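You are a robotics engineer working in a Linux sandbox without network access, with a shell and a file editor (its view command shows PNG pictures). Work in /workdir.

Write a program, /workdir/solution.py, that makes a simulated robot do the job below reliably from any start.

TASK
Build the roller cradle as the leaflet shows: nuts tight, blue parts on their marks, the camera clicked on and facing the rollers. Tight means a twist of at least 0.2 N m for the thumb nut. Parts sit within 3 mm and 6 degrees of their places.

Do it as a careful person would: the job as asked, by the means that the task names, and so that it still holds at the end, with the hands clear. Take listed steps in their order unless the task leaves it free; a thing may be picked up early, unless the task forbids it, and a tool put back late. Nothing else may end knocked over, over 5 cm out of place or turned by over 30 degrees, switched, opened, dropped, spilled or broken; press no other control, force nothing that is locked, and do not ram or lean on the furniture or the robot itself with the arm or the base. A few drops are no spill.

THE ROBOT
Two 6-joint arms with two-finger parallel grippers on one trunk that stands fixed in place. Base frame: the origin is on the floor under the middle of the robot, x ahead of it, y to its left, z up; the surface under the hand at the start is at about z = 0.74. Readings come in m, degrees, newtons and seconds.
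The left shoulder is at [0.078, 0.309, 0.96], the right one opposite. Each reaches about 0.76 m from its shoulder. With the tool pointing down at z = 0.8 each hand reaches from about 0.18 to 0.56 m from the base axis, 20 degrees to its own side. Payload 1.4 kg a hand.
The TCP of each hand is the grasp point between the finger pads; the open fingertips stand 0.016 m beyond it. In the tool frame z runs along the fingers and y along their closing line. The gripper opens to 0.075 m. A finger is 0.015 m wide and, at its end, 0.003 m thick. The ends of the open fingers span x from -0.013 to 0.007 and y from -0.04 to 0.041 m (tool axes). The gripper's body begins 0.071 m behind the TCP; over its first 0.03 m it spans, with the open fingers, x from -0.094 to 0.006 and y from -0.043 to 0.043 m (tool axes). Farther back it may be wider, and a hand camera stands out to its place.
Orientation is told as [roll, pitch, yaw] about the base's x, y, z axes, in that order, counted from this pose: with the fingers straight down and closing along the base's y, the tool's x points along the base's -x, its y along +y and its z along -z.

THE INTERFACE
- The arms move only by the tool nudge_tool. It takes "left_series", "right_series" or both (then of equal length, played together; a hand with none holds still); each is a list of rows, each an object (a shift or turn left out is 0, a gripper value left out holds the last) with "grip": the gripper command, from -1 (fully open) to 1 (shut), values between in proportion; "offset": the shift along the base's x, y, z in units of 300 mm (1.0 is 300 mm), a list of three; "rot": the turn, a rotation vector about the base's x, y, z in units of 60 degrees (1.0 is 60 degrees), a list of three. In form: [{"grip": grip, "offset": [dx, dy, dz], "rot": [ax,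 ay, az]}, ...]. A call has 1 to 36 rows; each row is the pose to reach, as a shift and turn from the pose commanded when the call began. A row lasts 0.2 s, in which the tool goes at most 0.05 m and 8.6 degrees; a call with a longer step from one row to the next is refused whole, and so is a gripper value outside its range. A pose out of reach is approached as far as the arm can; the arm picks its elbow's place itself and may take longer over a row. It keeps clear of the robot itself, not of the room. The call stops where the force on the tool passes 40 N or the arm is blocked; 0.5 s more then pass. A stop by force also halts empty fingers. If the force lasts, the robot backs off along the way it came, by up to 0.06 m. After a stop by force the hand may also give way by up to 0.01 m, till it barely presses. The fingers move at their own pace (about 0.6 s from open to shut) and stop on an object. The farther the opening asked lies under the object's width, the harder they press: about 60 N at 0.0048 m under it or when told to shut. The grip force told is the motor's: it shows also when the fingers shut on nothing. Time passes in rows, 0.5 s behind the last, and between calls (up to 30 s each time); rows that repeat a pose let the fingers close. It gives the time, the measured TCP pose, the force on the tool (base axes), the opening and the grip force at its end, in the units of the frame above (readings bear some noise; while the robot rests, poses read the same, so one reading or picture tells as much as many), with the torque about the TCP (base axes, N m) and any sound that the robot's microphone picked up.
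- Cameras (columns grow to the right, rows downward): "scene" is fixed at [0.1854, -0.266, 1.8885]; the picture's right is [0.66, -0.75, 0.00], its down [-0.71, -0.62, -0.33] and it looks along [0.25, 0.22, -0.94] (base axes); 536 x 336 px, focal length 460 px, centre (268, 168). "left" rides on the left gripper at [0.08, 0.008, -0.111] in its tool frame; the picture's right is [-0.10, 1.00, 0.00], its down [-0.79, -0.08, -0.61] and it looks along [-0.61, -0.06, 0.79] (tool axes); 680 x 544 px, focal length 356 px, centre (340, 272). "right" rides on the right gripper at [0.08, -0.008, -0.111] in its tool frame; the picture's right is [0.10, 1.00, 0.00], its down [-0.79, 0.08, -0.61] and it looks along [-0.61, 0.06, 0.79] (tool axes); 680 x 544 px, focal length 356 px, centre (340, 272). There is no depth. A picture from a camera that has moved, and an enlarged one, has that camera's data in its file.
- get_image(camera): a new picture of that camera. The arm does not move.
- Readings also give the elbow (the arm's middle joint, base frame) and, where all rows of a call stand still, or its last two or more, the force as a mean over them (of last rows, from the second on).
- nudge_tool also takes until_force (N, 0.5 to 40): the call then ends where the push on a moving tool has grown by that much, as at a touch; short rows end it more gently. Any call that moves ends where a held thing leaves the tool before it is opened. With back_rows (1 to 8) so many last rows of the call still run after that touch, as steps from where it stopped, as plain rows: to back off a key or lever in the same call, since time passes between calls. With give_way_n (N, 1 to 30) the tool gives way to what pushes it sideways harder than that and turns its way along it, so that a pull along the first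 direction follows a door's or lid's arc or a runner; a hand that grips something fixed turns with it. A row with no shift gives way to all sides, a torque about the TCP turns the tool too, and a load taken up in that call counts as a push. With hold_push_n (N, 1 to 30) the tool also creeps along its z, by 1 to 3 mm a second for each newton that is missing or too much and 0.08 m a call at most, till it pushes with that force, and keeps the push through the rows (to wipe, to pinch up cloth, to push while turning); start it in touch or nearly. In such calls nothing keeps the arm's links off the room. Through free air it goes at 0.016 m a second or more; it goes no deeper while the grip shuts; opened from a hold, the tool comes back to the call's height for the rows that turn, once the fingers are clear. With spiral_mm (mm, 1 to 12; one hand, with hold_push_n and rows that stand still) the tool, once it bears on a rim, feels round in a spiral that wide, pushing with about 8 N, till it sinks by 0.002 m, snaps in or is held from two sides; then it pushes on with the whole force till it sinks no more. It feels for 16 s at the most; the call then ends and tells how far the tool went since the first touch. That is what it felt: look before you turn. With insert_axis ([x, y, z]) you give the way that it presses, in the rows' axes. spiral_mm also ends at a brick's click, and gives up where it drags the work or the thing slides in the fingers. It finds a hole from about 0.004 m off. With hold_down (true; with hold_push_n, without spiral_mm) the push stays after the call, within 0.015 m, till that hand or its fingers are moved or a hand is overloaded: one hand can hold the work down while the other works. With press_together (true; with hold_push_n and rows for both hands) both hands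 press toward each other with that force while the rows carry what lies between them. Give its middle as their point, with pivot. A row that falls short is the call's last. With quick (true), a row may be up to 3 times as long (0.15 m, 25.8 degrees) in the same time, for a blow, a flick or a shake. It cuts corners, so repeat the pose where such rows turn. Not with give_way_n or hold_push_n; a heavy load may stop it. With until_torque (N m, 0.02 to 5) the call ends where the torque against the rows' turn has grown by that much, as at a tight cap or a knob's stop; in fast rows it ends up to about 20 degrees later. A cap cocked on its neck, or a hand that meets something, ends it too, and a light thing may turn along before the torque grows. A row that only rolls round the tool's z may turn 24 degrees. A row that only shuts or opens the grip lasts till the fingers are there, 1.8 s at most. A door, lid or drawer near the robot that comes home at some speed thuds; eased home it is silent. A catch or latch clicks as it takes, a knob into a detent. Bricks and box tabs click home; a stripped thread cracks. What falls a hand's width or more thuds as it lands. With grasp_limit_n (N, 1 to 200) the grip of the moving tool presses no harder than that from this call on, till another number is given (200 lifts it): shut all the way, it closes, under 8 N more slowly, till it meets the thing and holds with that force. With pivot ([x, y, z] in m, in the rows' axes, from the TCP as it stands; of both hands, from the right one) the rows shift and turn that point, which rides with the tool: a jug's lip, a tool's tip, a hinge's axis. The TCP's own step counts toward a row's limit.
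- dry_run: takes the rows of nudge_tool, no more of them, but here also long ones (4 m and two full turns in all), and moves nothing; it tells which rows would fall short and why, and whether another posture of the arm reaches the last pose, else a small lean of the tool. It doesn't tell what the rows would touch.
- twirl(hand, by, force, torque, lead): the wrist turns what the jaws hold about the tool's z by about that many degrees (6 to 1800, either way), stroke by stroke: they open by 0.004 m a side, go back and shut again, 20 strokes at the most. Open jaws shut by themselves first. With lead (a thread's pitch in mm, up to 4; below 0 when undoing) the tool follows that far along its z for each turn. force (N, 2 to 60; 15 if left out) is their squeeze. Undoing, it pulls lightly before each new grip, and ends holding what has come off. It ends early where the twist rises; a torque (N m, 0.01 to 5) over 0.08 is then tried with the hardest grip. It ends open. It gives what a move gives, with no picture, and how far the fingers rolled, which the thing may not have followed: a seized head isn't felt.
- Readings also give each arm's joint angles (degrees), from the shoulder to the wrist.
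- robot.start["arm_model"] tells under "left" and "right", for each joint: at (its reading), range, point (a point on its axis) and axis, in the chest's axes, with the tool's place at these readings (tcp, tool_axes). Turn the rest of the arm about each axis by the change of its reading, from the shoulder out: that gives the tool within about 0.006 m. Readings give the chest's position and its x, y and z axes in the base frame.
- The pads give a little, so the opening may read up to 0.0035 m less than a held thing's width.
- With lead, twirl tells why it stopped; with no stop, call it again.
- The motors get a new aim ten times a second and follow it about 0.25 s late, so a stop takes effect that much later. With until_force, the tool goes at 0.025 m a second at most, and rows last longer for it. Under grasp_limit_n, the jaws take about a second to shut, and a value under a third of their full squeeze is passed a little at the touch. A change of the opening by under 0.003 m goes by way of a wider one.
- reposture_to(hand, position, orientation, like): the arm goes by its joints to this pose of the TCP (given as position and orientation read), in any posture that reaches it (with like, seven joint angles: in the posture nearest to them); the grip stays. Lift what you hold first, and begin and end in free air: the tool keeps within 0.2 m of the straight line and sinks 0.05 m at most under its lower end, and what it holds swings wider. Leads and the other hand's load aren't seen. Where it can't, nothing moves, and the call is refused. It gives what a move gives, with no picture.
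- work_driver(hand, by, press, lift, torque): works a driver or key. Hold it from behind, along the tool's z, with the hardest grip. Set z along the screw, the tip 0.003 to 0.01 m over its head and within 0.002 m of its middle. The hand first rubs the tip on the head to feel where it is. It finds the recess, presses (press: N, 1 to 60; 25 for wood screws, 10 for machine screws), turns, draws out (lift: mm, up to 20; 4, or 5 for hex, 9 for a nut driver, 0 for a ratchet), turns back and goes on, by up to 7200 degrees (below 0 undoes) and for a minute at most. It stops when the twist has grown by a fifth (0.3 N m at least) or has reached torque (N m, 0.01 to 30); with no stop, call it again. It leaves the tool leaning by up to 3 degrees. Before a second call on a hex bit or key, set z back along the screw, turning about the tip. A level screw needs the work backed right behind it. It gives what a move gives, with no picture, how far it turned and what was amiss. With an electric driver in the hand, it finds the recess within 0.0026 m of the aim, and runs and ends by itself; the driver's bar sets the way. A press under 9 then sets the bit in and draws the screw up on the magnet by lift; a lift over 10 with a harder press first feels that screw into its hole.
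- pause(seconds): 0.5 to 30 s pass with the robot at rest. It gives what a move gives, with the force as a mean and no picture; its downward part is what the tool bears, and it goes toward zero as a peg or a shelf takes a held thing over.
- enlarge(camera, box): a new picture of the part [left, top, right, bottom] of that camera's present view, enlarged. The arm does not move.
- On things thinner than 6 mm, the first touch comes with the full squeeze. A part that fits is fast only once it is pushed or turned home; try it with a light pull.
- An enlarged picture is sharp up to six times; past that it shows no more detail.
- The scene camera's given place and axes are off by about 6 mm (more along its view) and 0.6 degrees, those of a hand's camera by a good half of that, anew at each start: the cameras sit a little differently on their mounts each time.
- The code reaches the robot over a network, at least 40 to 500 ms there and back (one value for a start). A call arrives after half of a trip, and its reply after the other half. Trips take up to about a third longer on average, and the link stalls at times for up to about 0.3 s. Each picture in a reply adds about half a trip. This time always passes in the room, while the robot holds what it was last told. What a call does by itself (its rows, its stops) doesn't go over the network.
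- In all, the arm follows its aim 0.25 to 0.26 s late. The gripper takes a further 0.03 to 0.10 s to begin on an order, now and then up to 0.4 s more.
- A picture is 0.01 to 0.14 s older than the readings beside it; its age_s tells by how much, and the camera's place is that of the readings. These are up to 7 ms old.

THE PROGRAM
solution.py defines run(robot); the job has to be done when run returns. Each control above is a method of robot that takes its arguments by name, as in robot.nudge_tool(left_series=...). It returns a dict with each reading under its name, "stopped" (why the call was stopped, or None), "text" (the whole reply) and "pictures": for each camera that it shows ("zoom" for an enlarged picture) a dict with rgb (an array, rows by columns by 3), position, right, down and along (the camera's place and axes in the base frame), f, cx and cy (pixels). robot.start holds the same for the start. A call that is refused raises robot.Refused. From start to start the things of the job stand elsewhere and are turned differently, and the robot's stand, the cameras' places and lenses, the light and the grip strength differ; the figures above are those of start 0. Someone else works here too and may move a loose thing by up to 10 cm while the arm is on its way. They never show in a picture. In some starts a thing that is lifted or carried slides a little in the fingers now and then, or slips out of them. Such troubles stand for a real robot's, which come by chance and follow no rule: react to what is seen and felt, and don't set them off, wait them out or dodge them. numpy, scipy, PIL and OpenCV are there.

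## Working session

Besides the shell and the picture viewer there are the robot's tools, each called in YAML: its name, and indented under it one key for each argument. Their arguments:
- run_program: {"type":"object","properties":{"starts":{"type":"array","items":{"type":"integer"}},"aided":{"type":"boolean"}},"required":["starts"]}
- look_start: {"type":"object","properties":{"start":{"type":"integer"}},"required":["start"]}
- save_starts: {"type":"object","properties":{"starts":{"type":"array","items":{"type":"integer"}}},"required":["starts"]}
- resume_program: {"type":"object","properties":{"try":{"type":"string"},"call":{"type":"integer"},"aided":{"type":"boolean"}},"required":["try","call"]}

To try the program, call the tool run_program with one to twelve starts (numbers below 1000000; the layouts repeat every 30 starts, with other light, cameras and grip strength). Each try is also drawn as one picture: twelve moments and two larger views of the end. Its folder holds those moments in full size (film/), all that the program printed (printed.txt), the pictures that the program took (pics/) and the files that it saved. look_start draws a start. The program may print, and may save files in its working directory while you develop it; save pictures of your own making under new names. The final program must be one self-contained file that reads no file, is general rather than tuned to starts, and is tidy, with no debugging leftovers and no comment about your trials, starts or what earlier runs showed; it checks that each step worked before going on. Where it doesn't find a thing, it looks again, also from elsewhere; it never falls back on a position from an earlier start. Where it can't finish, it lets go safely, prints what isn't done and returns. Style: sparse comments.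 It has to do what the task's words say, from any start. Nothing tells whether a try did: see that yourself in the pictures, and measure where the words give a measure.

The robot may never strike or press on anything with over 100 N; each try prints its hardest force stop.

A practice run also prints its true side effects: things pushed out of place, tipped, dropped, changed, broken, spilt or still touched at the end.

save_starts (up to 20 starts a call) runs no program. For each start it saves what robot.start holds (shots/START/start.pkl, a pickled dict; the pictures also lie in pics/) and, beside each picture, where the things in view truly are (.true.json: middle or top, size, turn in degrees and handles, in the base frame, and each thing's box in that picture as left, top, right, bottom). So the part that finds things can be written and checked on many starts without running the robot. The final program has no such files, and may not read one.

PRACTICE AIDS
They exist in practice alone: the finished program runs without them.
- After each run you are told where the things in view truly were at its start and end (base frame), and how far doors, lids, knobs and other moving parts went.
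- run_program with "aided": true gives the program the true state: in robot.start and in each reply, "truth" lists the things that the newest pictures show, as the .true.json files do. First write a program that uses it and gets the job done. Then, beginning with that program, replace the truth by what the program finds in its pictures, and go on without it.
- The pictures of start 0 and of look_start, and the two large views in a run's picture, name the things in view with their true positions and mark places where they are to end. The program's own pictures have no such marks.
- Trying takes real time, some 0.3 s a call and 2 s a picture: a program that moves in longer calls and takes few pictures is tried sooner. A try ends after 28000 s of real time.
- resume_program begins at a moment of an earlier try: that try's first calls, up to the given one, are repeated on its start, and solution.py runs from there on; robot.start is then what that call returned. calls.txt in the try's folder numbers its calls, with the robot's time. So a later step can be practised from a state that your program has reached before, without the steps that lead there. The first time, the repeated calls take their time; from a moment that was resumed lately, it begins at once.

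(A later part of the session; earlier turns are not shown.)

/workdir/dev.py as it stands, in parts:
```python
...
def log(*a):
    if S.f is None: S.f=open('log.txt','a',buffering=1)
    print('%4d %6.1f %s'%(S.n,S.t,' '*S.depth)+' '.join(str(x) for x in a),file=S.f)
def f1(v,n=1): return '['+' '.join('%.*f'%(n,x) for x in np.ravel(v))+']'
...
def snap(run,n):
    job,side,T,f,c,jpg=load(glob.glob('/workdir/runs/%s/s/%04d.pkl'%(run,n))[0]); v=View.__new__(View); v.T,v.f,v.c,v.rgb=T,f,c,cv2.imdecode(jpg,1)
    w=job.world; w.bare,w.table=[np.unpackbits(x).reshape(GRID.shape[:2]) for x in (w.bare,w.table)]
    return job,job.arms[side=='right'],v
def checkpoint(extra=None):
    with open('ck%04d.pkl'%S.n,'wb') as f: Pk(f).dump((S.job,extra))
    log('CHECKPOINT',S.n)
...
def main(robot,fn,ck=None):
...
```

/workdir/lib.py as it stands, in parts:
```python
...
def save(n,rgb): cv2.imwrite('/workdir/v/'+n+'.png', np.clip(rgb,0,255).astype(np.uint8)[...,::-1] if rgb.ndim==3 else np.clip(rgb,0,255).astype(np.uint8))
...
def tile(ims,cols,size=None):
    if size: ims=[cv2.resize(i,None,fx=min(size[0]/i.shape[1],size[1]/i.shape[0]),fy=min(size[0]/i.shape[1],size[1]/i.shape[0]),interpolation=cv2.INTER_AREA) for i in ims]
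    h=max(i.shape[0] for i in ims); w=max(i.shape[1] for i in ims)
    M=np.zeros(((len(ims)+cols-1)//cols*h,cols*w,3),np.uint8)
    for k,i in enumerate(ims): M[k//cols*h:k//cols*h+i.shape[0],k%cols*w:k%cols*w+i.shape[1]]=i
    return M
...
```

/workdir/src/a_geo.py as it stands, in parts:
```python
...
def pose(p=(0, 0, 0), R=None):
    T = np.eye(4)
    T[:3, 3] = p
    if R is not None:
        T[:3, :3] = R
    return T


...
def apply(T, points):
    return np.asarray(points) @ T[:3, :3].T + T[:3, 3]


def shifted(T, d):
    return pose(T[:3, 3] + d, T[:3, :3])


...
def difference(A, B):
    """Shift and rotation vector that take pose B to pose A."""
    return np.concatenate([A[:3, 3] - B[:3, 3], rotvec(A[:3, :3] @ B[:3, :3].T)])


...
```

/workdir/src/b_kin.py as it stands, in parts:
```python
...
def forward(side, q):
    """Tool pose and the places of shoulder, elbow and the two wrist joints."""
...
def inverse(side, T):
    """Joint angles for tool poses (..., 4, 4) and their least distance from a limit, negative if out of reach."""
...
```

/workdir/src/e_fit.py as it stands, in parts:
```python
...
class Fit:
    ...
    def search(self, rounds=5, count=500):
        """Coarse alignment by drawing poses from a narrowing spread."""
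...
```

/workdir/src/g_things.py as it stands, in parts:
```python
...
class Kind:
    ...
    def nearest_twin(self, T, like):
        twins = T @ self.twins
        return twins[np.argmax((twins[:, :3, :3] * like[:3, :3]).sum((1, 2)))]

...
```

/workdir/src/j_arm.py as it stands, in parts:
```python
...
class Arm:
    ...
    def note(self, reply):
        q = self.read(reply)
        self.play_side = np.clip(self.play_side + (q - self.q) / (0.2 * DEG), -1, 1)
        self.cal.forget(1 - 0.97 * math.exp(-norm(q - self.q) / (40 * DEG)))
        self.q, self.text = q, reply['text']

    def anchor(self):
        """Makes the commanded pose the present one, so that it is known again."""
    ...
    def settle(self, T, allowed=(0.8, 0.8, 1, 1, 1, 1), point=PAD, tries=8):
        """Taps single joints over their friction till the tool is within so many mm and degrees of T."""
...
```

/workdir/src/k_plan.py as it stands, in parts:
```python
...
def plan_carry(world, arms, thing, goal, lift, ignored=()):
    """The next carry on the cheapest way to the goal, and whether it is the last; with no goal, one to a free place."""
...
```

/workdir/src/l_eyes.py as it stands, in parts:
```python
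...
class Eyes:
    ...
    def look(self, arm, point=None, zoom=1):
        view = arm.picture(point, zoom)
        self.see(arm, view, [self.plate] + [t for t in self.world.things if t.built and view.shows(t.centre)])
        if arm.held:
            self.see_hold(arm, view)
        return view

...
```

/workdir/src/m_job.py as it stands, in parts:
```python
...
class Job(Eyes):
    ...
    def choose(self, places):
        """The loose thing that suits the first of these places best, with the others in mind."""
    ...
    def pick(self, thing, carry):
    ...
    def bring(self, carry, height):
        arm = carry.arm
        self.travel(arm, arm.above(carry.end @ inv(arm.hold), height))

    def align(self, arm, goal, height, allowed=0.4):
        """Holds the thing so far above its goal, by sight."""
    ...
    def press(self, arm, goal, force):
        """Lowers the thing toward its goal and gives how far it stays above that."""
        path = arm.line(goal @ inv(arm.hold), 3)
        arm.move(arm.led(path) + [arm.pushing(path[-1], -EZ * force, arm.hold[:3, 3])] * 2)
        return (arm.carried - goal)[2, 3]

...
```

```bash
cd /workdir && sed -n 1,125p runs/010_start5/log.txt | cut -c1-150; grep -n -B22 "Traceback" runs/010_start6/log.txt | cut -c1-330
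```

```text
   1    0.9 . repos l 0 [285.0 177.8 1015.7] F [0 0 -0] Tz -0.01 gap 75.0 0N 
   2    1.8 . repos r 0 [289.0 -417.4 982.7] F [0 0 0] Tz -0.01 gap 75.0 0N 
   2    1.8 > survey
   2    1.8  > travel left
   3    5.4   . nudge l 14 [97.0 526.1 1028.0] F [1 1 1] Tz 0.00 gap 75.0 0N 
   3    5.4  > travel right
   4    7.9   . nudge r 8 [95.8 -524.7 1029.8] F [1 1 -2] Tz 0.01 gap 75.0 0N 
  13    7.9  > calibrate left
  13    7.9   > travel left 0.05
  14   23.9    . nudge l 19 [359.4 51.8 922.0] F [1 -1 0] Tz 0.00 gap 50.1 0N 
  15   23.9   fit plate sup 0.96 seen 373 d [7.6 13.9 -0.2 -2.2 -0.2 2.2] x2 8
  15   23.9   > travel left 0.05
  16   28.1    . nudge l 14 [376.7 -11.9 883.2] F [-2 3 -0] Tz 0.05 gap 50.1 0N 
  17   28.1   fit plate sup 0.96 seen 350 d [-1.4 0.1 0.7 -0.2 0.1 -0.3] x2 3
  17   28.1   > travel left 0.05
  18   34.5    . nudge l 25 [412.1 118.9 857.1] F [-4 1 -1] Tz 0.04 gap 50.1 0N 
  19   34.5   fit plate sup 0.94 seen 282 d [3.1 0.2 1.9 -0.1 0.4 0.3] x2 6
  19   34.5   > travel left 0.05
  20   39.6    . nudge l 19 [383.7 39.4 844.6] F [1 1 0] Tz 0.01 gap 50.1 0N 
  21   39.6   fit plate sup 0.93 seen 262 d [-0.4 0.0 0.3 0.1 0.1 -0.1] x2 1
  21   39.6  > calibrate right
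  21   39.6   > travel right 0.05
  21   39.6    > travel left
  22   46.2     . nudge l 26 [95.9 524.6 1028.9] F [-1 -0 0] Tz 0.01 gap 50.1 0N 
  23   50.7    . nudge r 18 [363.7 -82.6 921.7] F [2 1 1] Tz 0.01 gap 50.1 0N 
  24   50.7   fit plate sup 0.95 seen 370 d [11.4 22.1 1.1 3.1 -1.2 -2.3] x2 10
  24   50.7   > travel right 0.05
  25   55.1    . nudge r 14 [375.3 23.7 880.0] F [4 5 0] Tz 0.02 gap 50.1 0N 
  26   55.1   fit plate sup 0.96 seen 366 d [-2.7 2.8 2.1 0.4 -0.3 0.3] x2 6
  26   55.1   > travel right 0.05
  27   61.6    . nudge r 25 [421.1 -126.7 855.9] F [-3 1 -1] Tz -0.06 gap 50.1 0N 
  28   61.6   fit plate sup 0.94 seen 283 d [-1.2 2.6 2.4 0.6 0.5 -0.1] x2 10
  28   61.6   > travel right 0.05
  29   66.7    . nudge r 19 [387.1 -26.1 845.9] F [0 1 0] Tz -0.03 gap 50.1 0N 
  30   66.7   fit plate sup 0.93 seen 300 d [-1.3 0.3 -0.4 -0.2 0.2 0.2] x2 6
  30   66.7 < survey  cpu 11
  30   66.7 CHECKPOINT 30
  30   66.7 []
  30   66.7 > build <at bracket [-95 30]>
  30   66.7  > choose
  30   66.7  < choose <bracket [513 495 760]> 
  30   66.7  > plan_carry <bracket [513 495 760]> 0.029
  30   66.7  < plan_carry <carry left 0.0 w4 o20 r20 lean 15>15> 
  30   66.7  > pick <bracket [513 495 760]> <carry left 0.0 w4 o20 r20 lean 15>15>
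  30   66.7   > travel left 0.0201
  30   66.7    > travel right
  31   74.1     . nudge r 27 [96.2 -523.8 1030.3] F [-0 1 -0] Tz 0.00 gap 50.1 0N 
  32   78.0    . nudge l 15 [504.8 502.1 821.1] F [3 1 1] Tz 0.02 gap 20.1 0N 
  33   78.0   fit bracket sup 0.83 seen 116 d [8.3 4.2 2.0 1.7 0.1 0.7] x2 9
  34   79.9   . nudge l 3 [511.7 505.9 798.2] F [-2 -0 -0] Tz 0.06 gap 20.1 0N 
  35   81.2   . nudge l 2 [511.9 503.1 795.7] F [4 2 -1] Tz 0.00 gap 20.1 0N 
  36   82.3   . nudge l 2 [513.3 503.8 796.2] F [4 3 0] Tz 0.00 gap 20.1 0N 
  36   82.3   settle 2 [2.7 -3.0 0.2 0.2 -0.1 -0.4] -> [1.0 -0.3 2.2 0.0 0.1 -0.1] 
  37   84.1   . nudge l 5 [513.9 504.8 778.4] F [-6 -2 0] Tz -0.01 gap 20.1 0N 
  38   84.1   fit bracket sup 0.88 seen 161 d [-3.3 1.1 1.6 -0.2 -0.3 -0.3] x2 4
  39   85.8   . nudge l 3 [508.7 502.7 772.3] F [-3 -3 -0] Tz 0.04 gap 20.1 0N 
  40   87.0   . nudge l 2 [509.3 506.5 773.9] F [4 2 -0] Tz 0.01 gap 20.1 0N 
  41   88.2   . nudge l 2 [508.9 506.3 773.4] F [2 1 -0] Tz 0.02 gap 20.1 0N 
  42   89.3   . nudge l 2 [509.0 504.4 773.9] F [-1 0 -1] Tz -0.02 gap 20.1 0N 
  43   90.5   . nudge l 2 [511.1 505.6 775.2] F [1 0 -0] Tz 0.00 gap 20.1 0N 
  44   91.6   . nudge l 2 [509.4 505.7 775.2] F [-1 -0 -1] Tz 0.01 gap 20.1 0N 
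  44   91.6   settle 6 [-3.3 0.4 -3.2 -1.1 -0.1 -0.4] -> [0.6 0.3 -0.2 -0.3 -0.3 0.1] 
  45   92.8   . nudge l 1 [509.4 505.7 775.2] F [-2 -0 -0] Tz -0.01 gap 3.9 58N 
  46   94.7   . nudge l 6 [508.1 504.7 811.0] F [1 -0 -0] Tz 0.02 gap 3.9 58N 
  47   94.7   fit bracket sup 0.86 seen 123 d [0.3 -0.6 0.6 0.4 -0.6 0.2] x2 1
  47   94.7  > seat <at bracket [-95 30]> <carry left 0.0 w4 o20 r20 lean 15>15>
  47   94.7   > bring <carry left 0.0 w4 o20 r20 lean 15>15> 0.032
  47   94.7    > travel left
  48   98.8     . nudge l 14 [406.6 95.1 816.1] F [-2 1 -0] Tz -0.02 gap 3.9 58N 
  48   98.8   > align left 0.019
  49   98.8    fit plate sup 0.91 seen 215 d [0.6 -0.3 0.1 -0.2 0.1 0.1] x2 2
  49   98.8    fit bracket sup 0.93 seen 126 d [-0.0 0.1 0.1 0.1 0.1 -0.0] x2 0
  50  100.6    . nudge l 3 [408.0 95.3 807.5] F [-6 2 0] Tz -0.02 gap 3.9 58N 
  51  101.7    . nudge l 2 [409.2 95.9 805.7] F [3 -2 0] Tz -0.04 gap 3.9 58N 
  52  102.9    . nudge l 2 [410.4 95.5 805.6] F [1 -0 -0] Tz -0.02 gap 3.9 58N 
  53  104.0    . nudge l 2 [409.6 95.1 805.1] F [-3 1 -0] Tz 0.00 gap 3.9 58N 
  54  105.2    . nudge l 2 [410.3 95.9 805.3] F [-1 0 0] Tz 0.00 gap 3.9 58N 
  55  106.3    . nudge l 2 [410.2 95.7 805.3] F [-1 2 0] Tz -0.01 gap 3.9 58N 
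  55  106.3    settle 6 [4.0 0.8 -10.4 -0.3 -0.7 -0.0] -> [-0.4 -0.1 -0.0 -0.3 0.1 -0.1] 
  56  106.3    fit plate sup 0.93 seen 195 d [0.0 -0.5 0.3 -0.1 0.0 -0.1] x2 2
  56  106.3    fit bracket sup 0.91 seen 124 d [0.0 -0.0 -0.1 -0.0 0.1 0.0] x2 0
  57  107.9   . nudge l 2 [410.7 96.1 799.8] F [-1 -0 -2] Tz 0.04 gap 3.9 58N 
  58  109.1   . nudge l 2 [409.8 94.9 798.7] F [-1 -0 -0] Tz -0.03 gap 3.9 58N 
  59  110.2   . nudge l 2 [409.7 95.3 798.9] F [-0 -0 -1] Tz 0.00 gap 3.9 58N 
  59  110.2   settle 3 [-0.3 -0.6 -4.7 -0.4 0.0 -0.2] -> [0.5 0.2 1.8 -0.2 -0.2 0.2] FAIL
  59  110.2   > press left 3
  60  112.3    . nudge l 7 [409.4 95.9 785.7] F [-2 0 2] Tz 0.00 gap 3.9 58N 
  60  112.3   < press -0.0007314 
  61  112.3   fit plate sup 0.89 seen 206 d [-0.1 0.9 -0.5 0.1 0.2 0.1] x2 5
  61  112.3   fit bracket sup 0.79 seen 124 d [0.0 -0.0 0.1 -0.0 0.0 0.0] x2 0
  61  112.3   > let_go left 0.0201
  62  113.8    . nudge l 1 [409.9 95.3 786.2] F [1 -1 0] Tz -0.03 gap 3.9 58N 
  63  114.9    . nudge l 1 [409.9 95.2 786.1] F [0 -1 0] Tz -0.01 gap 19.8 0N 
  64  117.3    . nudge l 8 [409.5 95.4 826.1] F [4 -1 -1] Tz -0.01 gap 19.8 0N 
  65  117.3   fit plate sup 0.89 seen 273 d [0.1 -1.4 0.7 -0.0 -0.2 -0.1] x2 13
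  65  117.3 CHECKPOINT 65
  65  117.3 > build <at bracket [95 30]>
  65  117.3  > choose
  65  117.3  < choose <bracket [276 -269 760]> 
  65  117.3  > plan_carry <bracket [276 -269 760]> 0.029
  65  117.3  < plan_carry <carry right 0.0 w4 o20 r20 lean 15>15> 
  65  117.3  > pick <bracket [276 -269 760]> <carry right 0.0 w4 o20 r20 lean 15>15>
  65  117.3   > travel right 0.0201
  65  117.3    > travel left
  66  122.9     . nudge l 20 [97.2 520.9 1030.1] F [-0 -2 -2] Tz -0.03 gap 19.8 0N 
  67  127.0    . nudge r 16 [293.3 -227.9 828.3] F [-1 -1 0] Tz 0.05 gap 20.1 0N 
  68  127.0   fit plate sup 0.88 seen 222 d [-0.8 -1.1 -2.6 -0.2 0.1 0.1] x2 5
  68  127.0   fit bracket sup 0.78 seen 114 d [0.6 -0.4 -0.4 0.0 0.1 -0.4] x2 0
  69  128.8   . nudge r 3 [292.7 -229.2 803.2] F [-0 0 -1] Tz 0.04 gap 20.1 0N 
  70  130.1   . nudge r 3 [293.2 -229.1 801.3] F [0 1 0] Tz 0.02 gap 20.1 0N 
  70  130.1   settle 1 [1.6 -0.7 -3.0 0.0 -0.3 0.1] -> [1.1 -0.9 -1.1 -0.0 -0.4 0.1] 
  71  132.1   . nudge r 6 [290.9 -229.3 776.2] F [-3 0 0] Tz -0.01 gap 20.1 0N 
  72  132.1   fit plate sup 0.69 seen 63 d [0.5 1.3 0.5 0.0 -0.1 0.0] x2 4
  72  132.1   fit bracket sup 0.89 seen 157 d [-1.3 -1.8 0.8 0.2 -0.2 0.4] x2 3
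  73  133.8   . nudge r 3 [294.1 -229.3 776.4] F [0 1 -0] Tz 0.01 gap 20.1 0N 
  74  135.0   . nudge r 2 [291.2 -230.3 775.2] F [0 -0 -0] Tz 0.00 gap 20.1 0N 
  75  136.1   . nudge r 2 [293.2 -229.6 776.9] F [1 1 -1] Tz 0.01 gap 20.1 0N 
  75  136.1   settle 3 [2.0 -0.6 -0.1 0.4 -0.8 0.4] -> [-0.2 -0.7 -0.4 -0.1 0.2 0.0] 
  76  137.2   . nudge r 1 [293.3 -229.7 776.8] F [-0 1 1] Tz 0.00 gap 3.9 58N 
  77  139.2   . nudge r 6 [292.4 -230.9 816.3] F [-2 -2 -1] Tz 0.08 gap 3.9 59N 
  78  139.2   fit bracket sup 0.81 seen 125 d [0.2 0.5 -5.1 -0.1 0.0 0.2] x2 13
  78  139.2  > seat <at bracket [95 30]> <carry right 0.0 w4 o20 r20 lean 15>15>
  78  139.2   > bring <carry right 0.0 w4 o20 r20 lean 15>15> 0.032
  78  139.2    > travel right
  79  143.9     . nudge r 17 [408.8 -91.9 825.9] F [-1 -0 -0] Tz 0.01 gap 3.9 57N 
105-  79  124.3    . nudge l 1 [459.8 47.8 784.6] F [0 -1 -0] Tz 0.00 gap 19.9 0N 
106-  80  126.6    . nudge l 8 [458.0 48.9 825.7] F [-3 1 -0] Tz -0.02 gap 19.9 0N 
107-  81  126.6   fit plate sup 0.92 seen 377 d [0.0 -0.3 0.1 0.0 0.0 -0.0] x2 3
108-  81  126.6 CHECKPOINT 81
109-  81  126.6 > build <at bracket [95 30]>
110-  81  126.6  > choose
111-  81  126.6  < choose <bracket [292 -272 760]> 
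112-  81  126.6  > plan_carry <bracket [292 -272 760]> 0.029
113-  81  126.6  < plan_carry <carry right 0.1 w4 o20 r20 lean 15>15> 
114-  81  126.6  > pick <bracket [292 -272 760]> <carry right 0.1 w4 o20 r20 lean 15>15>
115-  81  126.6   > travel right 0.0201
116-  81  126.6    > travel left
117-  82  133.3     . nudge l 26 [97.7 523.7 1030.6] F [0 1 -1] Tz -0.06 gap 19.9 0N 
118-  83  136.7    . nudge r 13 [272.6 -243.3 819.1] F [-1 -0 -1] Tz 0.03 gap 19.9 0N 
119-  84  136.7   fit plate sup 0.93 seen 242 d [1.9 0.5 -2.5 -0.3 0.2 -0.1] x2 8
120-  84  136.7   fit bracket sup 0.80 seen 116 d [-1.5 1.4 0.6 -0.1 -0.3 0.1] x2 1
121-  85  138.4   . nudge r 3 [271.6 -242.0 797.4] F [2 -1 -1] Tz 0.04 gap 19.9 0N 
122-  86  139.6   . nudge r 2 [275.2 -241.2 797.5] F [2 -0 0] Tz 0.04 gap 19.9 0N 
123-  86  139.6   settle 1 [2.6 0.7 -1.0 0.2 -0.4 0.1] -> [-1.0 -0.1 -1.3 -0.1 0.3 0.0] 
124-  87  141.1   . nudge r 6 [271.9 -241.9 777.3] F [-1 0 2] Tz 0.03 gap 19.9 0N  right hand out of reach, approached as far as the arm can: row 4 (row 4: the arm would meet the robot's body; short by 0.006 m and 0.0 degrees)
125-  88  142.0   . repos r 0 [272.1 -242.5 777.5] F [1 0 -0] Tz -0.01 gap 19.9 0N 
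126-  88  142.0   TROUBLE out of reach
127:  88  142.0 Traceback (most recent call last):
```

View /workdir/runs/010_start5/film.png

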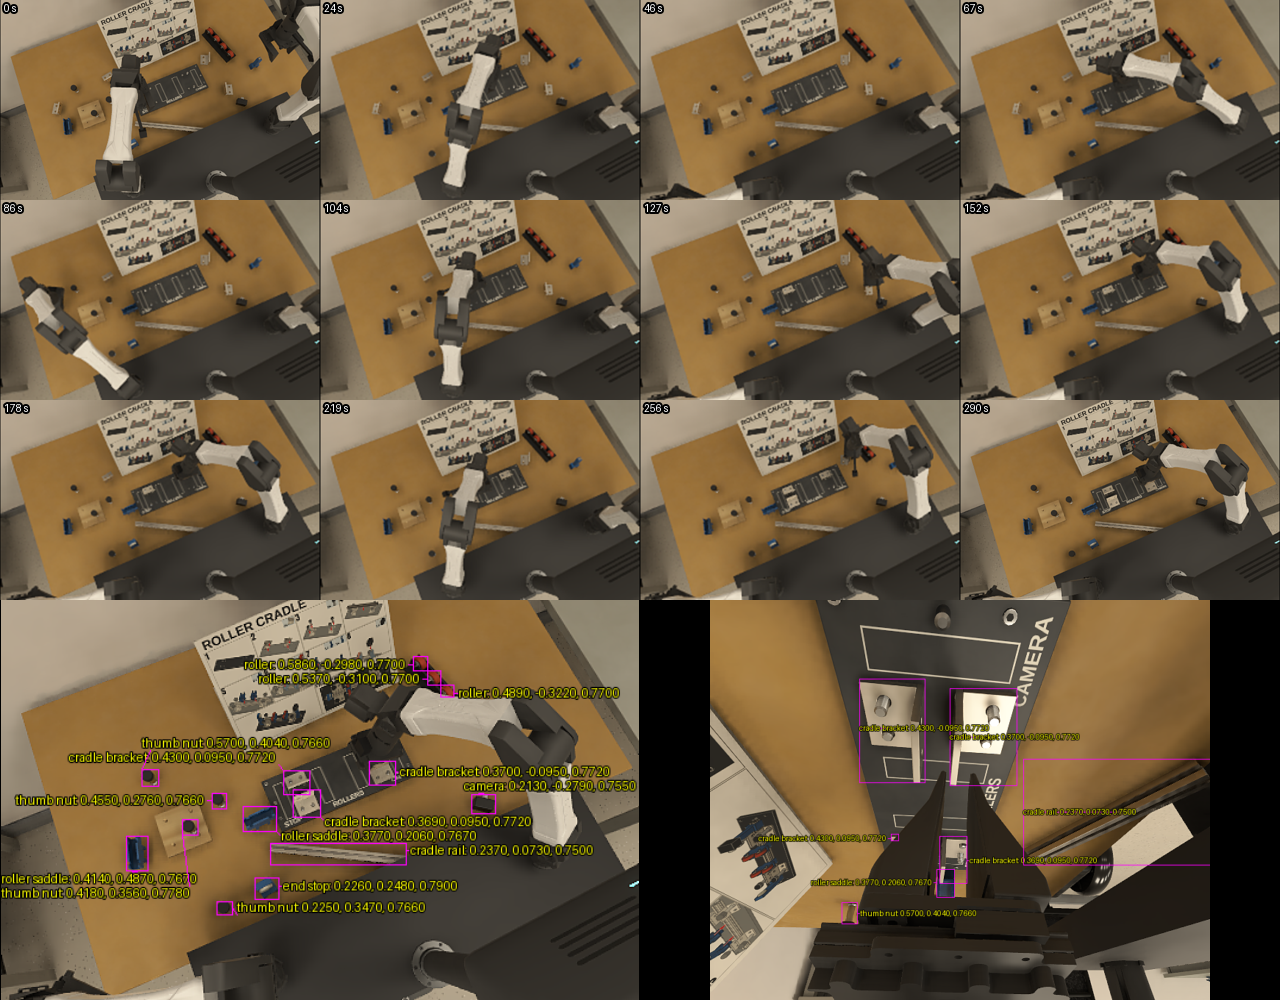

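```bash
cd /workdir && grep -v " \. " runs/010_start5/log.txt | sed -n 68,200p | grep -v travel| cut -c1-130; python3 - <<'EOF'
from dev import *
j,a,v=snap('010_start6',84); print(a.q/DEG); T=forward('right',a.q)[0]; print(T, apply(T,[.085,0,-.121]))
EOF
```

```text
  72  132.1   fit bracket sup 0.89 seen 157 d [-1.3 -1.8 0.8 0.2 -0.2 0.4] x2 3
  75  136.1   settle 3 [2.0 -0.6 -0.1 0.4 -0.8 0.4] -> [-0.2 -0.7 -0.4 -0.1 0.2 0.0] 
  78  139.2   fit bracket sup 0.81 seen 125 d [0.2 0.5 -5.1 -0.1 0.0 0.2] x2 13
  78  139.2  > seat <at bracket [95 30]> <carry right 0.0 w4 o20 r20 lean 15>15>
  78  139.2   > bring <carry right 0.0 w4 o20 r20 lean 15>15> 0.032
  79  143.9   > align right 0.019
  80  143.9    fit plate sup 0.90 seen 260 d [-1.3 0.5 -0.1 -0.2 -0.0 0.0] x2 3
  80  143.9    fit bracket sup 0.88 seen 125 d [0.0 0.0 -0.2 0.4 -0.0 0.1] x2 0
  88  154.2    settle 8 [-0.1 0.3 -12.3 -0.3 0.2 0.1] -> [-0.1 0.2 1.1 -0.3 -0.2 -0.1] FAIL
  89  154.2    fit plate sup 0.92 seen 233 d [0.1 -0.9 0.1 0.0 -0.0 -0.1] x2 4
  89  154.2    fit bracket sup 0.94 seen 125 d [0.0 0.4 -0.5 0.0 -0.2 0.1] x2 0
  97  164.0    settle 8 [-0.0 -1.0 1.7 -0.3 0.1 -0.2] -> [1.4 1.0 -0.4 0.1 -0.1 0.0] FAIL
  98  164.0    fit plate sup 0.91 seen 234 d [0.0 0.2 -0.2 -0.1 -0.1 0.1] x2 2
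  98  164.0    fit bracket sup 0.94 seen 125 d [0.0 -0.0 0.1 0.0 0.1 0.0] x2 0
 106  173.6    settle 8 [1.5 1.2 -0.6 0.1 -0.3 0.1] -> [0.4 0.3 -0.1 0.0 -0.1 0.0] 
 107  173.6    fit plate sup 0.91 seen 238 d [-0.6 0.3 0.1 0.0 0.0 0.1] x2 4
 107  173.6    fit bracket sup 0.93 seen 125 d [0.0 0.0 -0.1 0.0 -0.1 -0.0] x2 0
 108  175.2    settle 1 [-0.3 0.6 0.0 -0.0 0.0 0.1] -> [0.0 0.2 -0.3 -0.1 -0.0 -0.0] 
 109  175.2    fit plate sup 0.91 seen 238 d [0.4 -0.1 -0.0 -0.0 -0.1 -0.0] x2 7
 109  175.2    fit bracket sup 0.93 seen 125 d [0.0 -0.0 0.0 -0.0 0.0 -0.0] x2 0
 112  179.1   settle 3 [0.4 0.1 -5.3 -0.1 -0.2 -0.0] -> [0.3 -0.4 -0.6 -0.3 -0.5 -0.0] 
 112  179.1   > press right 3
 113  181.3   < press 0.0004473 
 114  181.3   fit plate sup 0.89 seen 252 d [-0.2 0.0 0.2 -0.0 -0.0 0.0] x2 1
 114  181.3   fit bracket sup 0.82 seen 125 d [0.0 0.2 -0.2 0.2 -0.1 -0.1] x2 0
 114  181.3   > let_go right 0.0201
 118  185.9   fit plate sup 0.90 seen 292 d [-0.1 -0.0 -0.5 -0.1 -0.0 -0.0] x2 3
 118  185.9 CHECKPOINT 118
 118  185.9 > build <at bracket [-95 -30]>
 118  185.9  > choose
 118  185.9  < choose <bracket [562 226 760]> 
 118  185.9  > plan_carry <bracket [562 226 760]> 0.029
 118  185.9  < plan_carry <carry left 1.0 w4 o20 r14 lean 5>5> 
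 118  185.9  > pick <bracket [562 226 760]> <carry left 1.0 w4 o20 r14 lean 5>5>
 121  196.1   fit bracket sup 0.79 seen 127 d [5.2 2.6 -1.5 0.1 0.1 0.6] x2 3
 123  199.1   settle 1 [-0.6 1.6 -5.3 0.3 0.3 0.2] -> [0.2 1.4 -1.8 0.1 0.0 0.0] 
 125  200.9   fit bracket sup 0.84 seen 170 d [-0.5 -1.0 1.5 0.1 0.4 0.0] x2 4
 131  208.2   settle 6 [-0.3 -0.8 -2.6 0.4 0.5 -0.1] -> [0.2 0.6 0.6 0.2 -0.0 0.1] 
 134  211.4   fit bracket sup 0.81 seen 134 d [0.3 -1.3 -0.5 -0.1 0.6 0.2] x2 1
 134  211.4  > seat <at bracket [-95 -30]> <carry left 1.0 w4 o20 r14 lean 5>5>
 134  211.4   > bring <carry left 1.0 w4 o20 r14 lean 5>5> 0.032
 135  219.0   > align left 0.019
 136  219.0    fit plate sup 0.90 seen 170 d [1.0 0.5 -0.1 -0.0 -0.1 0.2] x2 9
 136  219.0    fit bracket sup 0.84 seen 126 d [-0.1 -0.2 -0.5 -0.1 0.0 0.1] x2 0
 144  229.0    settle 8 [-1.4 -1.1 -12.5 -0.1 -0.2 -0.4] -> [0.9 -0.6 1.2 -0.0 -0.2 0.0] FAIL
 145  229.0    fit plate sup 0.91 seen 142 d [-0.6 0.5 0.0 0.0 -0.0 -0.1] x2 3
 145  229.0    fit bracket sup 0.82 seen 124 d [0.1 0.1 0.3 0.2 -0.1 0.0] x2 0
 146  230.6   settle 1 [0.3 -0.2 -4.1 -0.2 -0.1 -0.1] -> [0.3 0.5 -1.0 -0.3 -0.1 0.1] 
 146  230.6   > press left 3
 147  232.8   < press 4.643e-05 
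 148  232.8   fit plate sup 0.88 seen 139 d [0.6 0.4 0.2 -0.0 -0.1 0.0] x2 6
 148  232.8   fit bracket sup 0.75 seen 120 d [0.0 -0.1 0.0 0.1 0.1 0.0] x2 0
 148  232.8   > let_go left 0.0141
 152  237.7   fit plate sup 0.87 seen 207 d [0.6 -0.2 -0.1 -0.0 -0.1 0.1] x2 7
 152  237.7 CHECKPOINT 152
 152  237.7 > build <at bracket [95 -30]>
 152  237.7  > choose
 152  237.7  < choose <bracket [456 -236 760]> 
 152  237.7  > plan_carry <bracket [456 -236 760]> 0.029
 152  237.7  < plan_carry <carry right 0.9 w4 o20 r14 lean 15>15> 
 152  237.7  > pick <bracket [456 -236 760]> <carry right 0.9 w4 o20 r14 lean 15>15>
 155  247.2   fit bracket sup 0.75 seen 128 d [4.0 -2.6 -0.0 0.3 0.5 0.4] x2 2
 156  249.0   settle 0 [0.2 -0.5 -2.3 -0.1 0.2 0.2] -> [0.2 -0.5 -2.3 -0.1 0.2 0.2] 
 158  250.9   fit bracket sup 0.83 seen 175 d [-2.3 1.7 1.6 -0.7 -0.4 -0.2] x2 8
 162  256.5   settle 4 [-1.5 1.9 -1.0 -0.9 -0.9 -0.1] -> [0.2 -0.6 0.5 -0.3 -0.2 -0.1] 
 165  259.6   fit bracket sup 0.85 seen 136 d [-0.2 0.4 -0.8 -0.3 -0.1 -0.3] x2 1
 165  259.6  > seat <at bracket [95 -30]> <carry right 0.9 w4 o20 r14 lean 15>15>
 165  259.6   > bring <carry right 0.9 w4 o20 r14 lean 15>15> 0.032
 166  264.8   > align right 0.019
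 167  264.8    fit plate sup 0.94 seen 227 d [-0.8 0.6 -0.1 0.0 0.1 0.1] x2 6
 167  264.8    fit bracket sup 0.86 seen 136 d [0.1 -0.5 0.6 -0.3 -0.4 0.0] x2 1
 174  273.4    settle 7 [-3.0 1.0 -14.9 0.3 0.7 0.2] -> [0.2 -0.2 0.5 -0.3 -0.2 -0.0] 
 175  273.4    fit plate sup 0.94 seen 215 d [0.1 -0.7 -0.4 -0.0 -0.0 -0.0] x2 6
 175  273.4    fit bracket sup 0.85 seen 137 d [-0.0 0.3 -0.4 0.2 0.1 -0.1] x2 0
 177  276.2    settle 2 [0.4 -1.2 0.4 -0.5 -0.3 0.1] -> [-0.4 -0.0 0.0 -0.1 0.0 -0.1] 
 178  276.2    fit plate sup 0.93 seen 211 d [-0.3 0.2 0.1 -0.0 0.0 0.0] x2 5
 178  276.2    fit bracket sup 0.87 seen 136 d [0.0 -0.2 0.2 -0.1 -0.1 0.0] x2 0
 179  277.8    settle 1 [-0.8 0.4 -0.0 0.0 0.2 -0.1] -> [0.2 -0.1 -0.0 -0.2 -0.1 0.1] 
 180  277.8    fit plate sup 0.94 seen 212 d [0.1 -0.1 -0.0 0.0 -0.0 0.0] x2 2
 180  277.8    fit bracket sup 0.87 seen 136 d [-0.0 0.2 -0.3 0.1 0.1 -0.1] x2 0
 183  281.7   settle 3 [0.4 -0.5 -4.8 -0.3 -0.3 0.2] -> [-0.1 -0.1 -0.2 -0.1 -0.3 -0.1] 
 183  281.7   > press right 3
 184  283.9   < press 2.547e-05 
 185  283.9   fit plate sup 0.91 seen 211 d [-0.0 -0.5 -0.1 -0.1 -0.1 -0.0] x2 3
 185  283.9   fit bracket sup 0.77 seen 135 d [-0.0 0.2 -0.2 0.1 0.0 -0.0] x2 0
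 185  283.9   > let_go right 0.0141
 189  289.1   fit plate sup 0.91 seen 279 d [0.0 0.4 -0.2 0.0 -0.0 -0.1] x2 7
 189  289.1 CHECKPOINT 189
[ 13.6692  -0.7215 144.0861  24.3016  -0.8143   9.4754]
[[-0.9747 -0.0739  0.2109  0.2726]
 [-0.0676  0.997   0.0367 -0.2433]
 [-0.213   0.0215 -0.9768  0.8191]
 [ 0.      0.      0.      1.    ]] [ 0.1642 -0.2535  0.9192]
```

```bash
cd /workdir && tail -2 runs/010_start5/calls.txt; cat > solution.py <<'EOF'
import sys; sys.path.insert(0,'/workdir')
from dev import *
import re
def go(job,x):
    arm=job.arms[1]; r=job.robot
    T0=forward('right',arm.aim)[0]
    for y,z,lean,yaw in [(-.3,.76,0,0),(-.3,.70,0,0),(-.3,.74,0,0),(-.3,.78,0,0),(-.3,.80,0,0),(-.3,.82,0,0),(-.3,.76,30,0),(-.3,.79,30,0),(-.3,.82,30,0),(-.3,.84,30,0),(-.3,.86,30,0),(-.1,.76,0,0),(0,.76,0,0),(0,.80,0,0),(0,.9,0,0),(-.5,.76,0,0),(-.6,.76,0,0),(-.3,.76,0,80),(-.1,.76,0,90),(-.1,.76,0,130),(-.3,.76,-20,0)]:
        R=rot(EZ*yaw*DEG)@rot(-EY*lean*DEG)@DOWN
        xs=np.arange(.33,.155,-.005)
        ds=[difference(pose((x,y,z),R),T0) for x in xs]
        t=r.r.dry_run(right_series=[{'offset':(d[:3]/.3).tolist(),'rot':(d[3:]/DEG/60).tolist()} for d in ds])['text']
        m=re.search(r'row (\d+)',t); k=int(m.group(1))-1 if m else -1
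        T=pose((xs[k],y,z),R)
        log(y,z,lean,yaw,'x %.3f'%xs[k],'cam',f1(apply(T,[.085,-.008,-.121])*1e3,0),f1(inverse('right',T)[0]/DEG,0),t[:230].replace('\n',' '))
    ps=job.steps[1]; place=ps[0]
    g=NUT.grasps; k=np.abs(g[0][:,2,2]+1)<1e-3; NUT.grasps=[c[k] for c in g]
    thing=job.choose(ps); carry,last=plan_carry(job.world,job.arms,thing,place.goal(job.plate),.025)
    job.pick(thing,carry); arm=carry.arm
    goal=lambda: NUT.nearest_twin(place.goal(job.plate),carry.end)
    job.bring(carry,.028); job.align(arm,goal,.015)
    arm.settle(shifted(goal(), EZ * (place.entry - 0.003)) @ inv(arm.hold), (0.5, 0.5, 1.2, 1, 1, 1), arm.hold[:3, 3], 3)
    job.press(arm,goal(),1); job.look(arm,apply(goal(),EZ*.02),1.8); log('h',f1(difference(arm.carried,goal())/UNITS))
    checkpoint((carry,place))
    for k in range(8):
        rep=r.twirl(hand=arm.side,by=180,force=15,torque=.3,lead=1.25); arm.note(rep); log(rep['text'][:500])
        arm.anchor(); job.look(arm,apply(goal(),EZ*.02),1.8); log('h',f1(difference(arm.carried,goal())/UNITS))
def run(robot): main(robot,go,'010_start5/ck0189.pkl')
EOF
```

```text
188 289.1 s nudge_tool
189 289.3 s enlarge
```

resume_program:
  try: "010_start5"
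  call: 189

```text
start 5: the program ran to its end; ended at 391 s after 78 calls; force stops 0; side effects: vc nut0 is still touched; vc bracket1 is still touched; picture: runs/011_start5/film.png
truly, at the start (base frame, m): cradle bracket middle [0.573, 0.244, 0.76], turned -80.0 degrees; cradle bracket middle [0.522, 0.515, 0.76], turned -29.0 degrees; cradle bracket middle [0.47, -0.218, 0.76], turned -26.0 degrees; cradle bracket middle [0.29, -0.253, 0.76], turned 159.0 degrees; cradle rail middle [0.237, 0.073, 0.75], turned 61.0 degrees; roller saddle middle [0.414, 0.487, 0.767], turned -103.0 degrees; roller middle [0.44, -0.334, 0.77], turned -76.0 degrees; roller middle [0.489, -0.322, 0.77], turned -76.0 degrees; roller saddle middle [0.377, 0.206, 0.767], turned -177.0 degrees; roller middle [0.537, -0.31, 0.77], turned -76.0 degrees; roller middle [0.586, -0.298, 0.77], turned -76.0 degrees; end stop middle [0.226, 0.248, 0.79], turned -173.0 degrees; camera post middle [0.347, -0.418, 0.788], turned 179.0 degrees; thumb nut middle [0.455, 0.276, 0.766], turned 41.0 degrees; thumb nut middle [0.418, 0.356, 0.778], turned -170.0 degrees; thumb nut middle [0.57, 0.404, 0.766], turned -51.0 degrees
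truly, at the end (base frame, m): cradle bracket middle [0.369, 0.095, 0.772], turned 89.0 degrees; cradle bracket middle [0.43, 0.091, 0.776], turned -86.0 degrees; cradle bracket middle [0.37, -0.095, 0.772], turned 91.0 degrees; cradle bracket middle [0.43, -0.095, 0.772], turned -90.0 degrees; cradle rail middle [0.237, 0.073, 0.75], turned 61.0 degrees; roller saddle middle [0.414, 0.487, 0.767], turned -103.0 degrees; roller middle [0.44, -0.334, 0.77], turned -76.0 degrees; roller middle [0.489, -0.322, 0.77], turned -76.0 degrees; roller saddle middle [0.377, 0.206, 0.767], turned -177.0 degrees; roller middle [0.537, -0.31, 0.77], turned -76.0 degrees; roller middle [0.586, -0.298, 0.77], turned -76.0 degrees; camera post middle [0.347, -0.418, 0.788], turned 179.0 degrees; thumb nut middle [0.436, 0.108, 0.79], turned -120.0 degrees; thumb nut middle [0.418, 0.356, 0.778], turned -170.0 degrees; thumb nut middle [0.57, 0.404, 0.766], turned -51.0 degrees; thumb nut middle [0.225, 0.347, 0.766], turned 114.0 degrees
calls 246 pics 15 t 391 real 145 cpu 4
```

```bash
cd /workdir && ls runs | tail -1; grep -v " \. nudge" runs/011*/log.txt | grep -v "travel\|fit plate"| cut -c1-260 | head -90
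```

```text
011_start5
 189    0.0 -0.3 0.76 0 0 x 0.200 cam [115 -308 881] [0 9 156 15 0 0] right hand would fall short: row 27, 28, 29, 30, 31, 32, 33, 34, 35 (row 27: the arm would meet the robot's body; short by 0.006 m and 0.0 degrees; no clear posture reaches the last pose fro
 189    0.0 -0.3 0.7 0 0 x 0.260 cam [175 -308 821] [0 34 142 4 0 0] right hand would fall short: row 15, 16, 17, 18, 19, 20, 21, 22, 23, 24, 25, 26, 27, 28, 29, 30, 31, 32, 33, 34, 35 (row 15: the arm would meet the robot's body; short by 0.006 m and 0.0 degr
 189    0.0 -0.3 0.74 0 0 x 0.255 cam [170 -308 861] [0 23 143 14 0 0] right hand would fall short: row 16, 17, 18, 19, 20, 21, 22, 23, 24, 25, 26, 27, 28, 29, 30, 31, 32, 33, 34, 35 (row 16: the arm would meet the robot's body; short by 0.007 m and 0.0 degree
 189    0.0 -0.3 0.78 0 0 x 0.195 cam [110 -308 901] [0 2 155 22 0 0] right hand would fall short: row 28, 29, 30, 31, 32, 33, 34, 35 (row 28: the arm would meet the robot's body; short by 0.007 m and 0.0 degrees; no clear posture reaches the last pose from he
 189    0.0 -0.3 0.8 0 0 x 0.210 cam [125 -308 921] [0 0 150 29 0 0] right hand would fall short: row 25, 26, 27, 28, 29, 30, 31, 32, 33, 34, 35 (row 25: the arm would meet the robot's body; short by 0.007 m and 0.0 degrees; no clear posture reaches the last p
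 189    0.0 -0.3 0.82 0 0 x 0.220 cam [135 -308 941] [0 -2 146 36 0 0] right hand would fall short: row 23, 24, 25, 26, 27, 28, 29, 30, 31, 32, 33, 34, 35 (row 23: the arm would meet the robot's body; short by 0.007 m and 0.0 degrees; no clear posture reaches 
 189    0.0 -0.3 0.76 30 0 x 0.310 cam [176 -308 822] [0 10 160 -20 0 0] right hand would fall short: row 5, 6, 7, 8, 9, 10, 11, 12, 13, 14, 15, 16, 17, 18, 19, 20, 21, 22, 23, 24, 25, 26, 27, 28, 29, 30, 31, 32, 33, 34, 35 (row 5: the arm would meet the robot
 189    0.0 -0.3 0.79 30 0 x 0.310 cam [176 -308 852] [0 -0 158 -8 0 0] right hand would fall short: row 5, 6, 7, 8, 9, 10, 11, 12, 13, 14, 15, 16, 17, 18, 19, 20, 21, 22, 23, 24, 25, 26, 27, 28, 29, 30, 31, 32, 33, 34, 35 (row 5: the arm would meet the robot'
 189    0.0 -0.3 0.82 30 0 x 0.245 cam [111 -308 882] [0 -28 166 12 0 0] right hand would fall short: row 18, 19, 20, 21, 22, 23, 24, 25, 26, 27, 28, 29, 30, 31, 32, 33, 34, 35 (row 18: the arm would meet the robot's body; short by 0.007 m and 0.0 degrees; no 
 189    0.0 -0.3 0.84 30 0 x 0.245 cam [111 -308 902] [0 -33 163 20 0 0] right hand would fall short: row 18, 19, 20, 21, 22, 23, 24, 25, 26, 27, 28, 29, 30, 31, 32, 33, 34, 35 (row 18: the arm would meet the robot's body; short by 0.007 m and 0.0 degrees; no 
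 189    0.0 -0.3 0.86 30 0 x 0.260 cam [126 -308 922] [0 -31 157 24 0 0] right hand would fall short: row 15, 16, 17, 18, 19, 20, 21, 22, 23, 24, 25, 26, 27, 28, 29, 30, 31, 32, 33, 34, 35 (row 15: the arm would meet the robot's body; short by 0.007 m and 0.0 
 189    0.0 -0.1 0.76 0 0 x 0.165 cam [80 -108 881] [53 19 140 20 0 53] right hand would fall short: row 34, 35 (row 34: the arm would meet the robot's body; short by 0.006 m and 0.0 degrees; no clear posture reaches the last pose from here; it does with the t
 189    0.0 0 0.76 0 0 x 0.165 cam [80 -8 881] [64 32 118 30 0 64] right hand would fall short: row 34, 35 (row 34: the arm would meet the robot's body; short by 0.006 m and 0.0 degrees; no clear posture reaches the last pose from here; it does with the tool t
 189    0.0 0 0.8 0 0 x 0.165 cam [80 -8 921] [64 26 116 38 0 64] right hand would fall short: row 34, 35 (row 34: the arm would meet the robot's body; short by 0.006 m and 0.0 degrees; no clear posture reaches the last pose from here)
 189    0.0 0 0.9 0 0 x 0.160 cam [75 -8 1021] [64 16 105 59 0 64] every row is in reach
 189    0.0 -0.5 0.76 0 0 x 0.160 cam [75 -508 881] [-54 19 141 20 0 -54] every row is in reach
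 189    0.0 -0.6 0.76 0 0 x 0.160 cam [75 -608 881] [-64 32 118 30 0 -64] every row is in reach
 189    0.0 -0.3 0.76 0 80 x 0.195 cam [188 -385 881] [17 3 164 14 0 -63] right hand would fall short: row 28, 29, 30, 31, 32, 33, 34, 35 (row 28: the arm would meet the robot's body; short by 0.004 m and 0.0 degrees; no clear posture reaches the last pose fro
 189    0.0 -0.1 0.76 0 90 x 0.200 cam [208 -185 881] [60 24 132 24 0 -30] right hand would fall short: row 27, 28, 29, 30, 31, 32, 33, 34, 35 (row 27: the arm would meet the robot's body; short by 0.007 m and 0.0 degrees; no clear posture reaches the last pos
 189    0.0 -0.1 0.76 0 130 x 0.250 cam [311 -160 881] [55 25 131 24 0 -75] right hand would fall short: row 17, 18, 19, 20, 21, 22, 23, 24, 25, 26, 27, 28, 29, 30, 31, 32, 33, 34, 35 (row 17: the arm would meet the robot's body; short by 0.004 m and 0.0 degre
 189    0.0 -0.3 0.76 -20 0 x 0.160 cam [122 -308 903] [0 23 147 29 0 0] every row is in reach
 189    0.0 > choose
 189    0.0 < choose <thumb nut [445 258 766]> 
 189    0.0 > pick <thumb nut [445 258 766]> <carry left 0.5 w26 o42 r42 lean 0>-0>
 192  303.8  fit nut sup 0.87 seen 48 d [1.3 0.0 -1.4 -0.1 -0.5 -1.6] x2 4
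 195  308.1  settle 2 [1.6 -0.2 -3.4 0.3 0.1 -0.3] -> [0.1 0.5 1.5 -0.2 0.3 0.1] 
 197  309.6  fit nut sup 0.79 seen 62 d [0.1 -0.4 -0.4 0.1 -0.1 3.4] x2 1
 200  313.7  settle 3 [0.9 -0.4 -0.8 -0.0 0.3 3.4] -> [0.7 0.5 0.9 -0.0 -0.1 -0.1] 
 203  317.4  fit nut sup 0.88 seen 47 d [0.4 -0.3 -0.6 0.1 0.1 0.1] x2 0
 203  317.4 > bring <carry left 0.5 w26 o42 r42 lean 0>-0> 0.028
 204  321.2 > align left 0.015
 205  321.2  fit nut sup 0.90 seen 48 d [0.1 0.0 0.1 -0.0 -0.0 0.1] x2 0
 213  331.3  settle 8 [2.3 -2.5 -11.9 0.1 -0.4 -0.4] -> [-2.0 -1.0 -0.4 0.2 0.5 -0.2] FAIL
 214  331.3  fit nut sup 0.89 seen 49 d [-0.1 0.1 0.1 -0.0 0.1 -0.0] x2 0
 218  336.3  settle 4 [-0.9 0.4 -0.5 0.3 0.3 -0.1] -> [-0.2 0.1 0.4 0.2 0.1 -0.1] 
 219  336.3  fit nut sup 0.87 seen 49 d [-0.0 0.0 -0.1 0.1 -0.1 -0.0] x2 0
 220  337.9 settle 1 [-0.5 -0.2 -4.2 0.0 0.2 -0.1] -> [0.3 -0.0 -0.4 0.1 -0.2 0.2] 
 220  337.9 > press left 1
 221  339.9 < press 0.006625 
 222  339.9 fit nut sup 0.84 seen 47 d [0.0 0.0 -0.0 0.2 0.1 0.1] x2 0
 222  339.9 h [-0.2 -0.4 6.5 -0.1 -0.0 0.1]
 222  339.9 CHECKPOINT 222
 223  367.5 . twirl l 0 [425.6 104.3 804.8] F [-2 1 -1] Tz -0.11 gap 28.8 12N STOP the grip shut on nothing
 223  367.5 t: 367.5
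left_position: [0.4256, 0.1043, 0.8048]
left_orientation: [-1.3, -3.1, -151.0]
left_force: [-1.5, 0.7, -1.1]
left_mean force: [-2.08, 1.52, -0.93]
left_ft_torque: [0.15, 0.22, -0.11]
left_finger_gap: 0.0288
left_gripper_force: 11.7
left_joint angles: [32.7, 38.0, 0.0, 94.4, 50.3, 87.9, -118.4]
left_elbow: [0.2139, 0.2012, 1.1679]
right_position: [0.0982, -0.524, 1.0309]
right_orientation: [-4.1, -7.0, -44.6]
right_force: [0.8, -0.8, 0.2]
right_mean force: [0.32, -0.16, 0.11]
right_ft_to
 224  368.5 . repos l 0 [424.1 103.2 805.3] F [3 -2 -1] Tz -0.86 gap 24.9 58N 
 225  368.5 fit nut sup 0.38 seen 41 d [4.9 1.5 -1.3 0.0 -4.6 -0.5] x2 12
 225  368.5 fit nut sup 0.62 seen 59 d [11.8 3.9 9.2 -1.3 0.3 -0.2] x2 9
 225  368.5 h [-3.4 1.9 6.4 0.0 3.9 -63.9]
 226  370.3 . twirl l 0 [423.4 103.6 805.0] F [-4 3 -1] Tz -0.37 gap 25.8 17N STOP the jaws are shut, and hold nothing
 226  370.3 t: 370.3
left_position: [0.4234, 0.1036, 0.805]
left_orientation: [-3.3, -2.5, -151.8]
left_force: [-3.7, 2.7, -1.1]
left_ft_torque: [0.21, 0.21, -0.37]
left_finger_gap: 0.0258
left_gripper_force: 17.3
left_joint angles: [33.5, 38.8, 0.0, 93.1, 52.2, 89.4, -118.4]
left_elbow: [0.215, 0.198, 1.1659]
right_position: [0.0982, -0.524, 1.0309]
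right_orientation: [-4.1, -7.0, -44.6]
right_force: [0.3, -0.1, -0.1]
right_ft_torque: [-0.01, -0.02, 0.06]
right_finger_gap: 0.0138
right_gripper_force: 0.0
r
 227  371.2 . repos l 0 [423.8 102.9 805.4] F [3 -2 -1] Tz -0.64 gap 24.6 50N 
 228  371.2 fit nut sup 0.80 seen 61 d [1.6 -0.8 0.3 -3.0 -3.4 -0.6] x2 14
 228  371.2 h [-0.2 0.1 7.2 0.1 -0.1 -64.8]
 229  372.7 . twirl l 0 [422.7 102.2 805.4] F [-3 3 -2] Tz -0.41 gap 25.2 18N STOP the jaws are shut, and hold nothing
 229  372.7 t: 372.7
left_position: [0.4227, 0.1022, 0.8054]
left_orientation: [-4.2, -2.0, -152.5]
left_force: [-3.4, 2.9, -1.7]
left_ft_torque: [0.06, -0.03, -0.41]
left_finger_gap: 0.0252
left_gripper_force: 17.9
```

```bash
cd /workdir && grep "\. twirl\| h \[" runs/011*/log.txt | cut -c1-150; python3 - <<'EOF'
from dev import *
save('a',tile([snap('011*',n)[2].rgb for n in (219,222,225,228,231,246)],3,(560,450)))
EOF
```

```text
 222  339.9 h [-0.2 -0.4 6.5 -0.1 -0.0 0.1]
 223  367.5 . twirl l 0 [425.6 104.3 804.8] F [-2 1 -1] Tz -0.11 gap 28.8 12N STOP the grip shut on nothing
 225  368.5 h [-3.4 1.9 6.4 0.0 3.9 -63.9]
 226  370.3 . twirl l 0 [423.4 103.6 805.0] F [-4 3 -1] Tz -0.37 gap 25.8 17N STOP the jaws are shut, and hold nothing
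 228  371.2 h [-0.2 0.1 7.2 0.1 -0.1 -64.8]
 229  372.7 . twirl l 0 [422.7 102.2 805.4] F [-3 3 -2] Tz -0.41 gap 25.2 18N STOP the jaws are shut, and hold nothing
 231  373.7 h [-0.1 -0.1 7.4 -0.1 -0.3 -65.0]
 232  376.4 . twirl l 0 [423.6 101.6 805.6] F [3 -2 2] Tz -0.38 gap 25.5 19N STOP the jaws are shut, and hold nothing
 234  377.3 h [-0.1 0.2 6.9 -0.0 -0.3 -65.6]
 235  380.0 . twirl l 0 [423.2 101.8 805.4] F [4 -3 2] Tz -0.39 gap 25.5 19N STOP the jaws are shut, and hold nothing
 237  380.9 h [0.5 1.2 6.5 0.0 -0.5 -66.0]
 238  383.7 . twirl l 0 [422.9 102.4 805.3] F [4 -2 1] Tz -0.38 gap 25.5 19N STOP the jaws are shut, and hold nothing
 240  384.7 h [0.5 0.7 6.9 -0.4 -0.6 -67.3]
 241  386.2 . twirl l 0 [421.1 102.6 804.7] F [-1 2 -2] Tz -0.39 gap 23.4 18N STOP the jaws are shut, and hold nothing
 243  387.1 h [0.8 1.4 6.5 0.1 -0.5 -68.1]
 244  389.8 . twirl l 0 [420.9 102.4 804.7] F [4 -2 1] Tz -0.46 gap 22.8 18N STOP the jaws are shut, and hold nothing
 246  390.8 h [1.0 1.6 7.2 -0.2 -0.0 -69.0]
```

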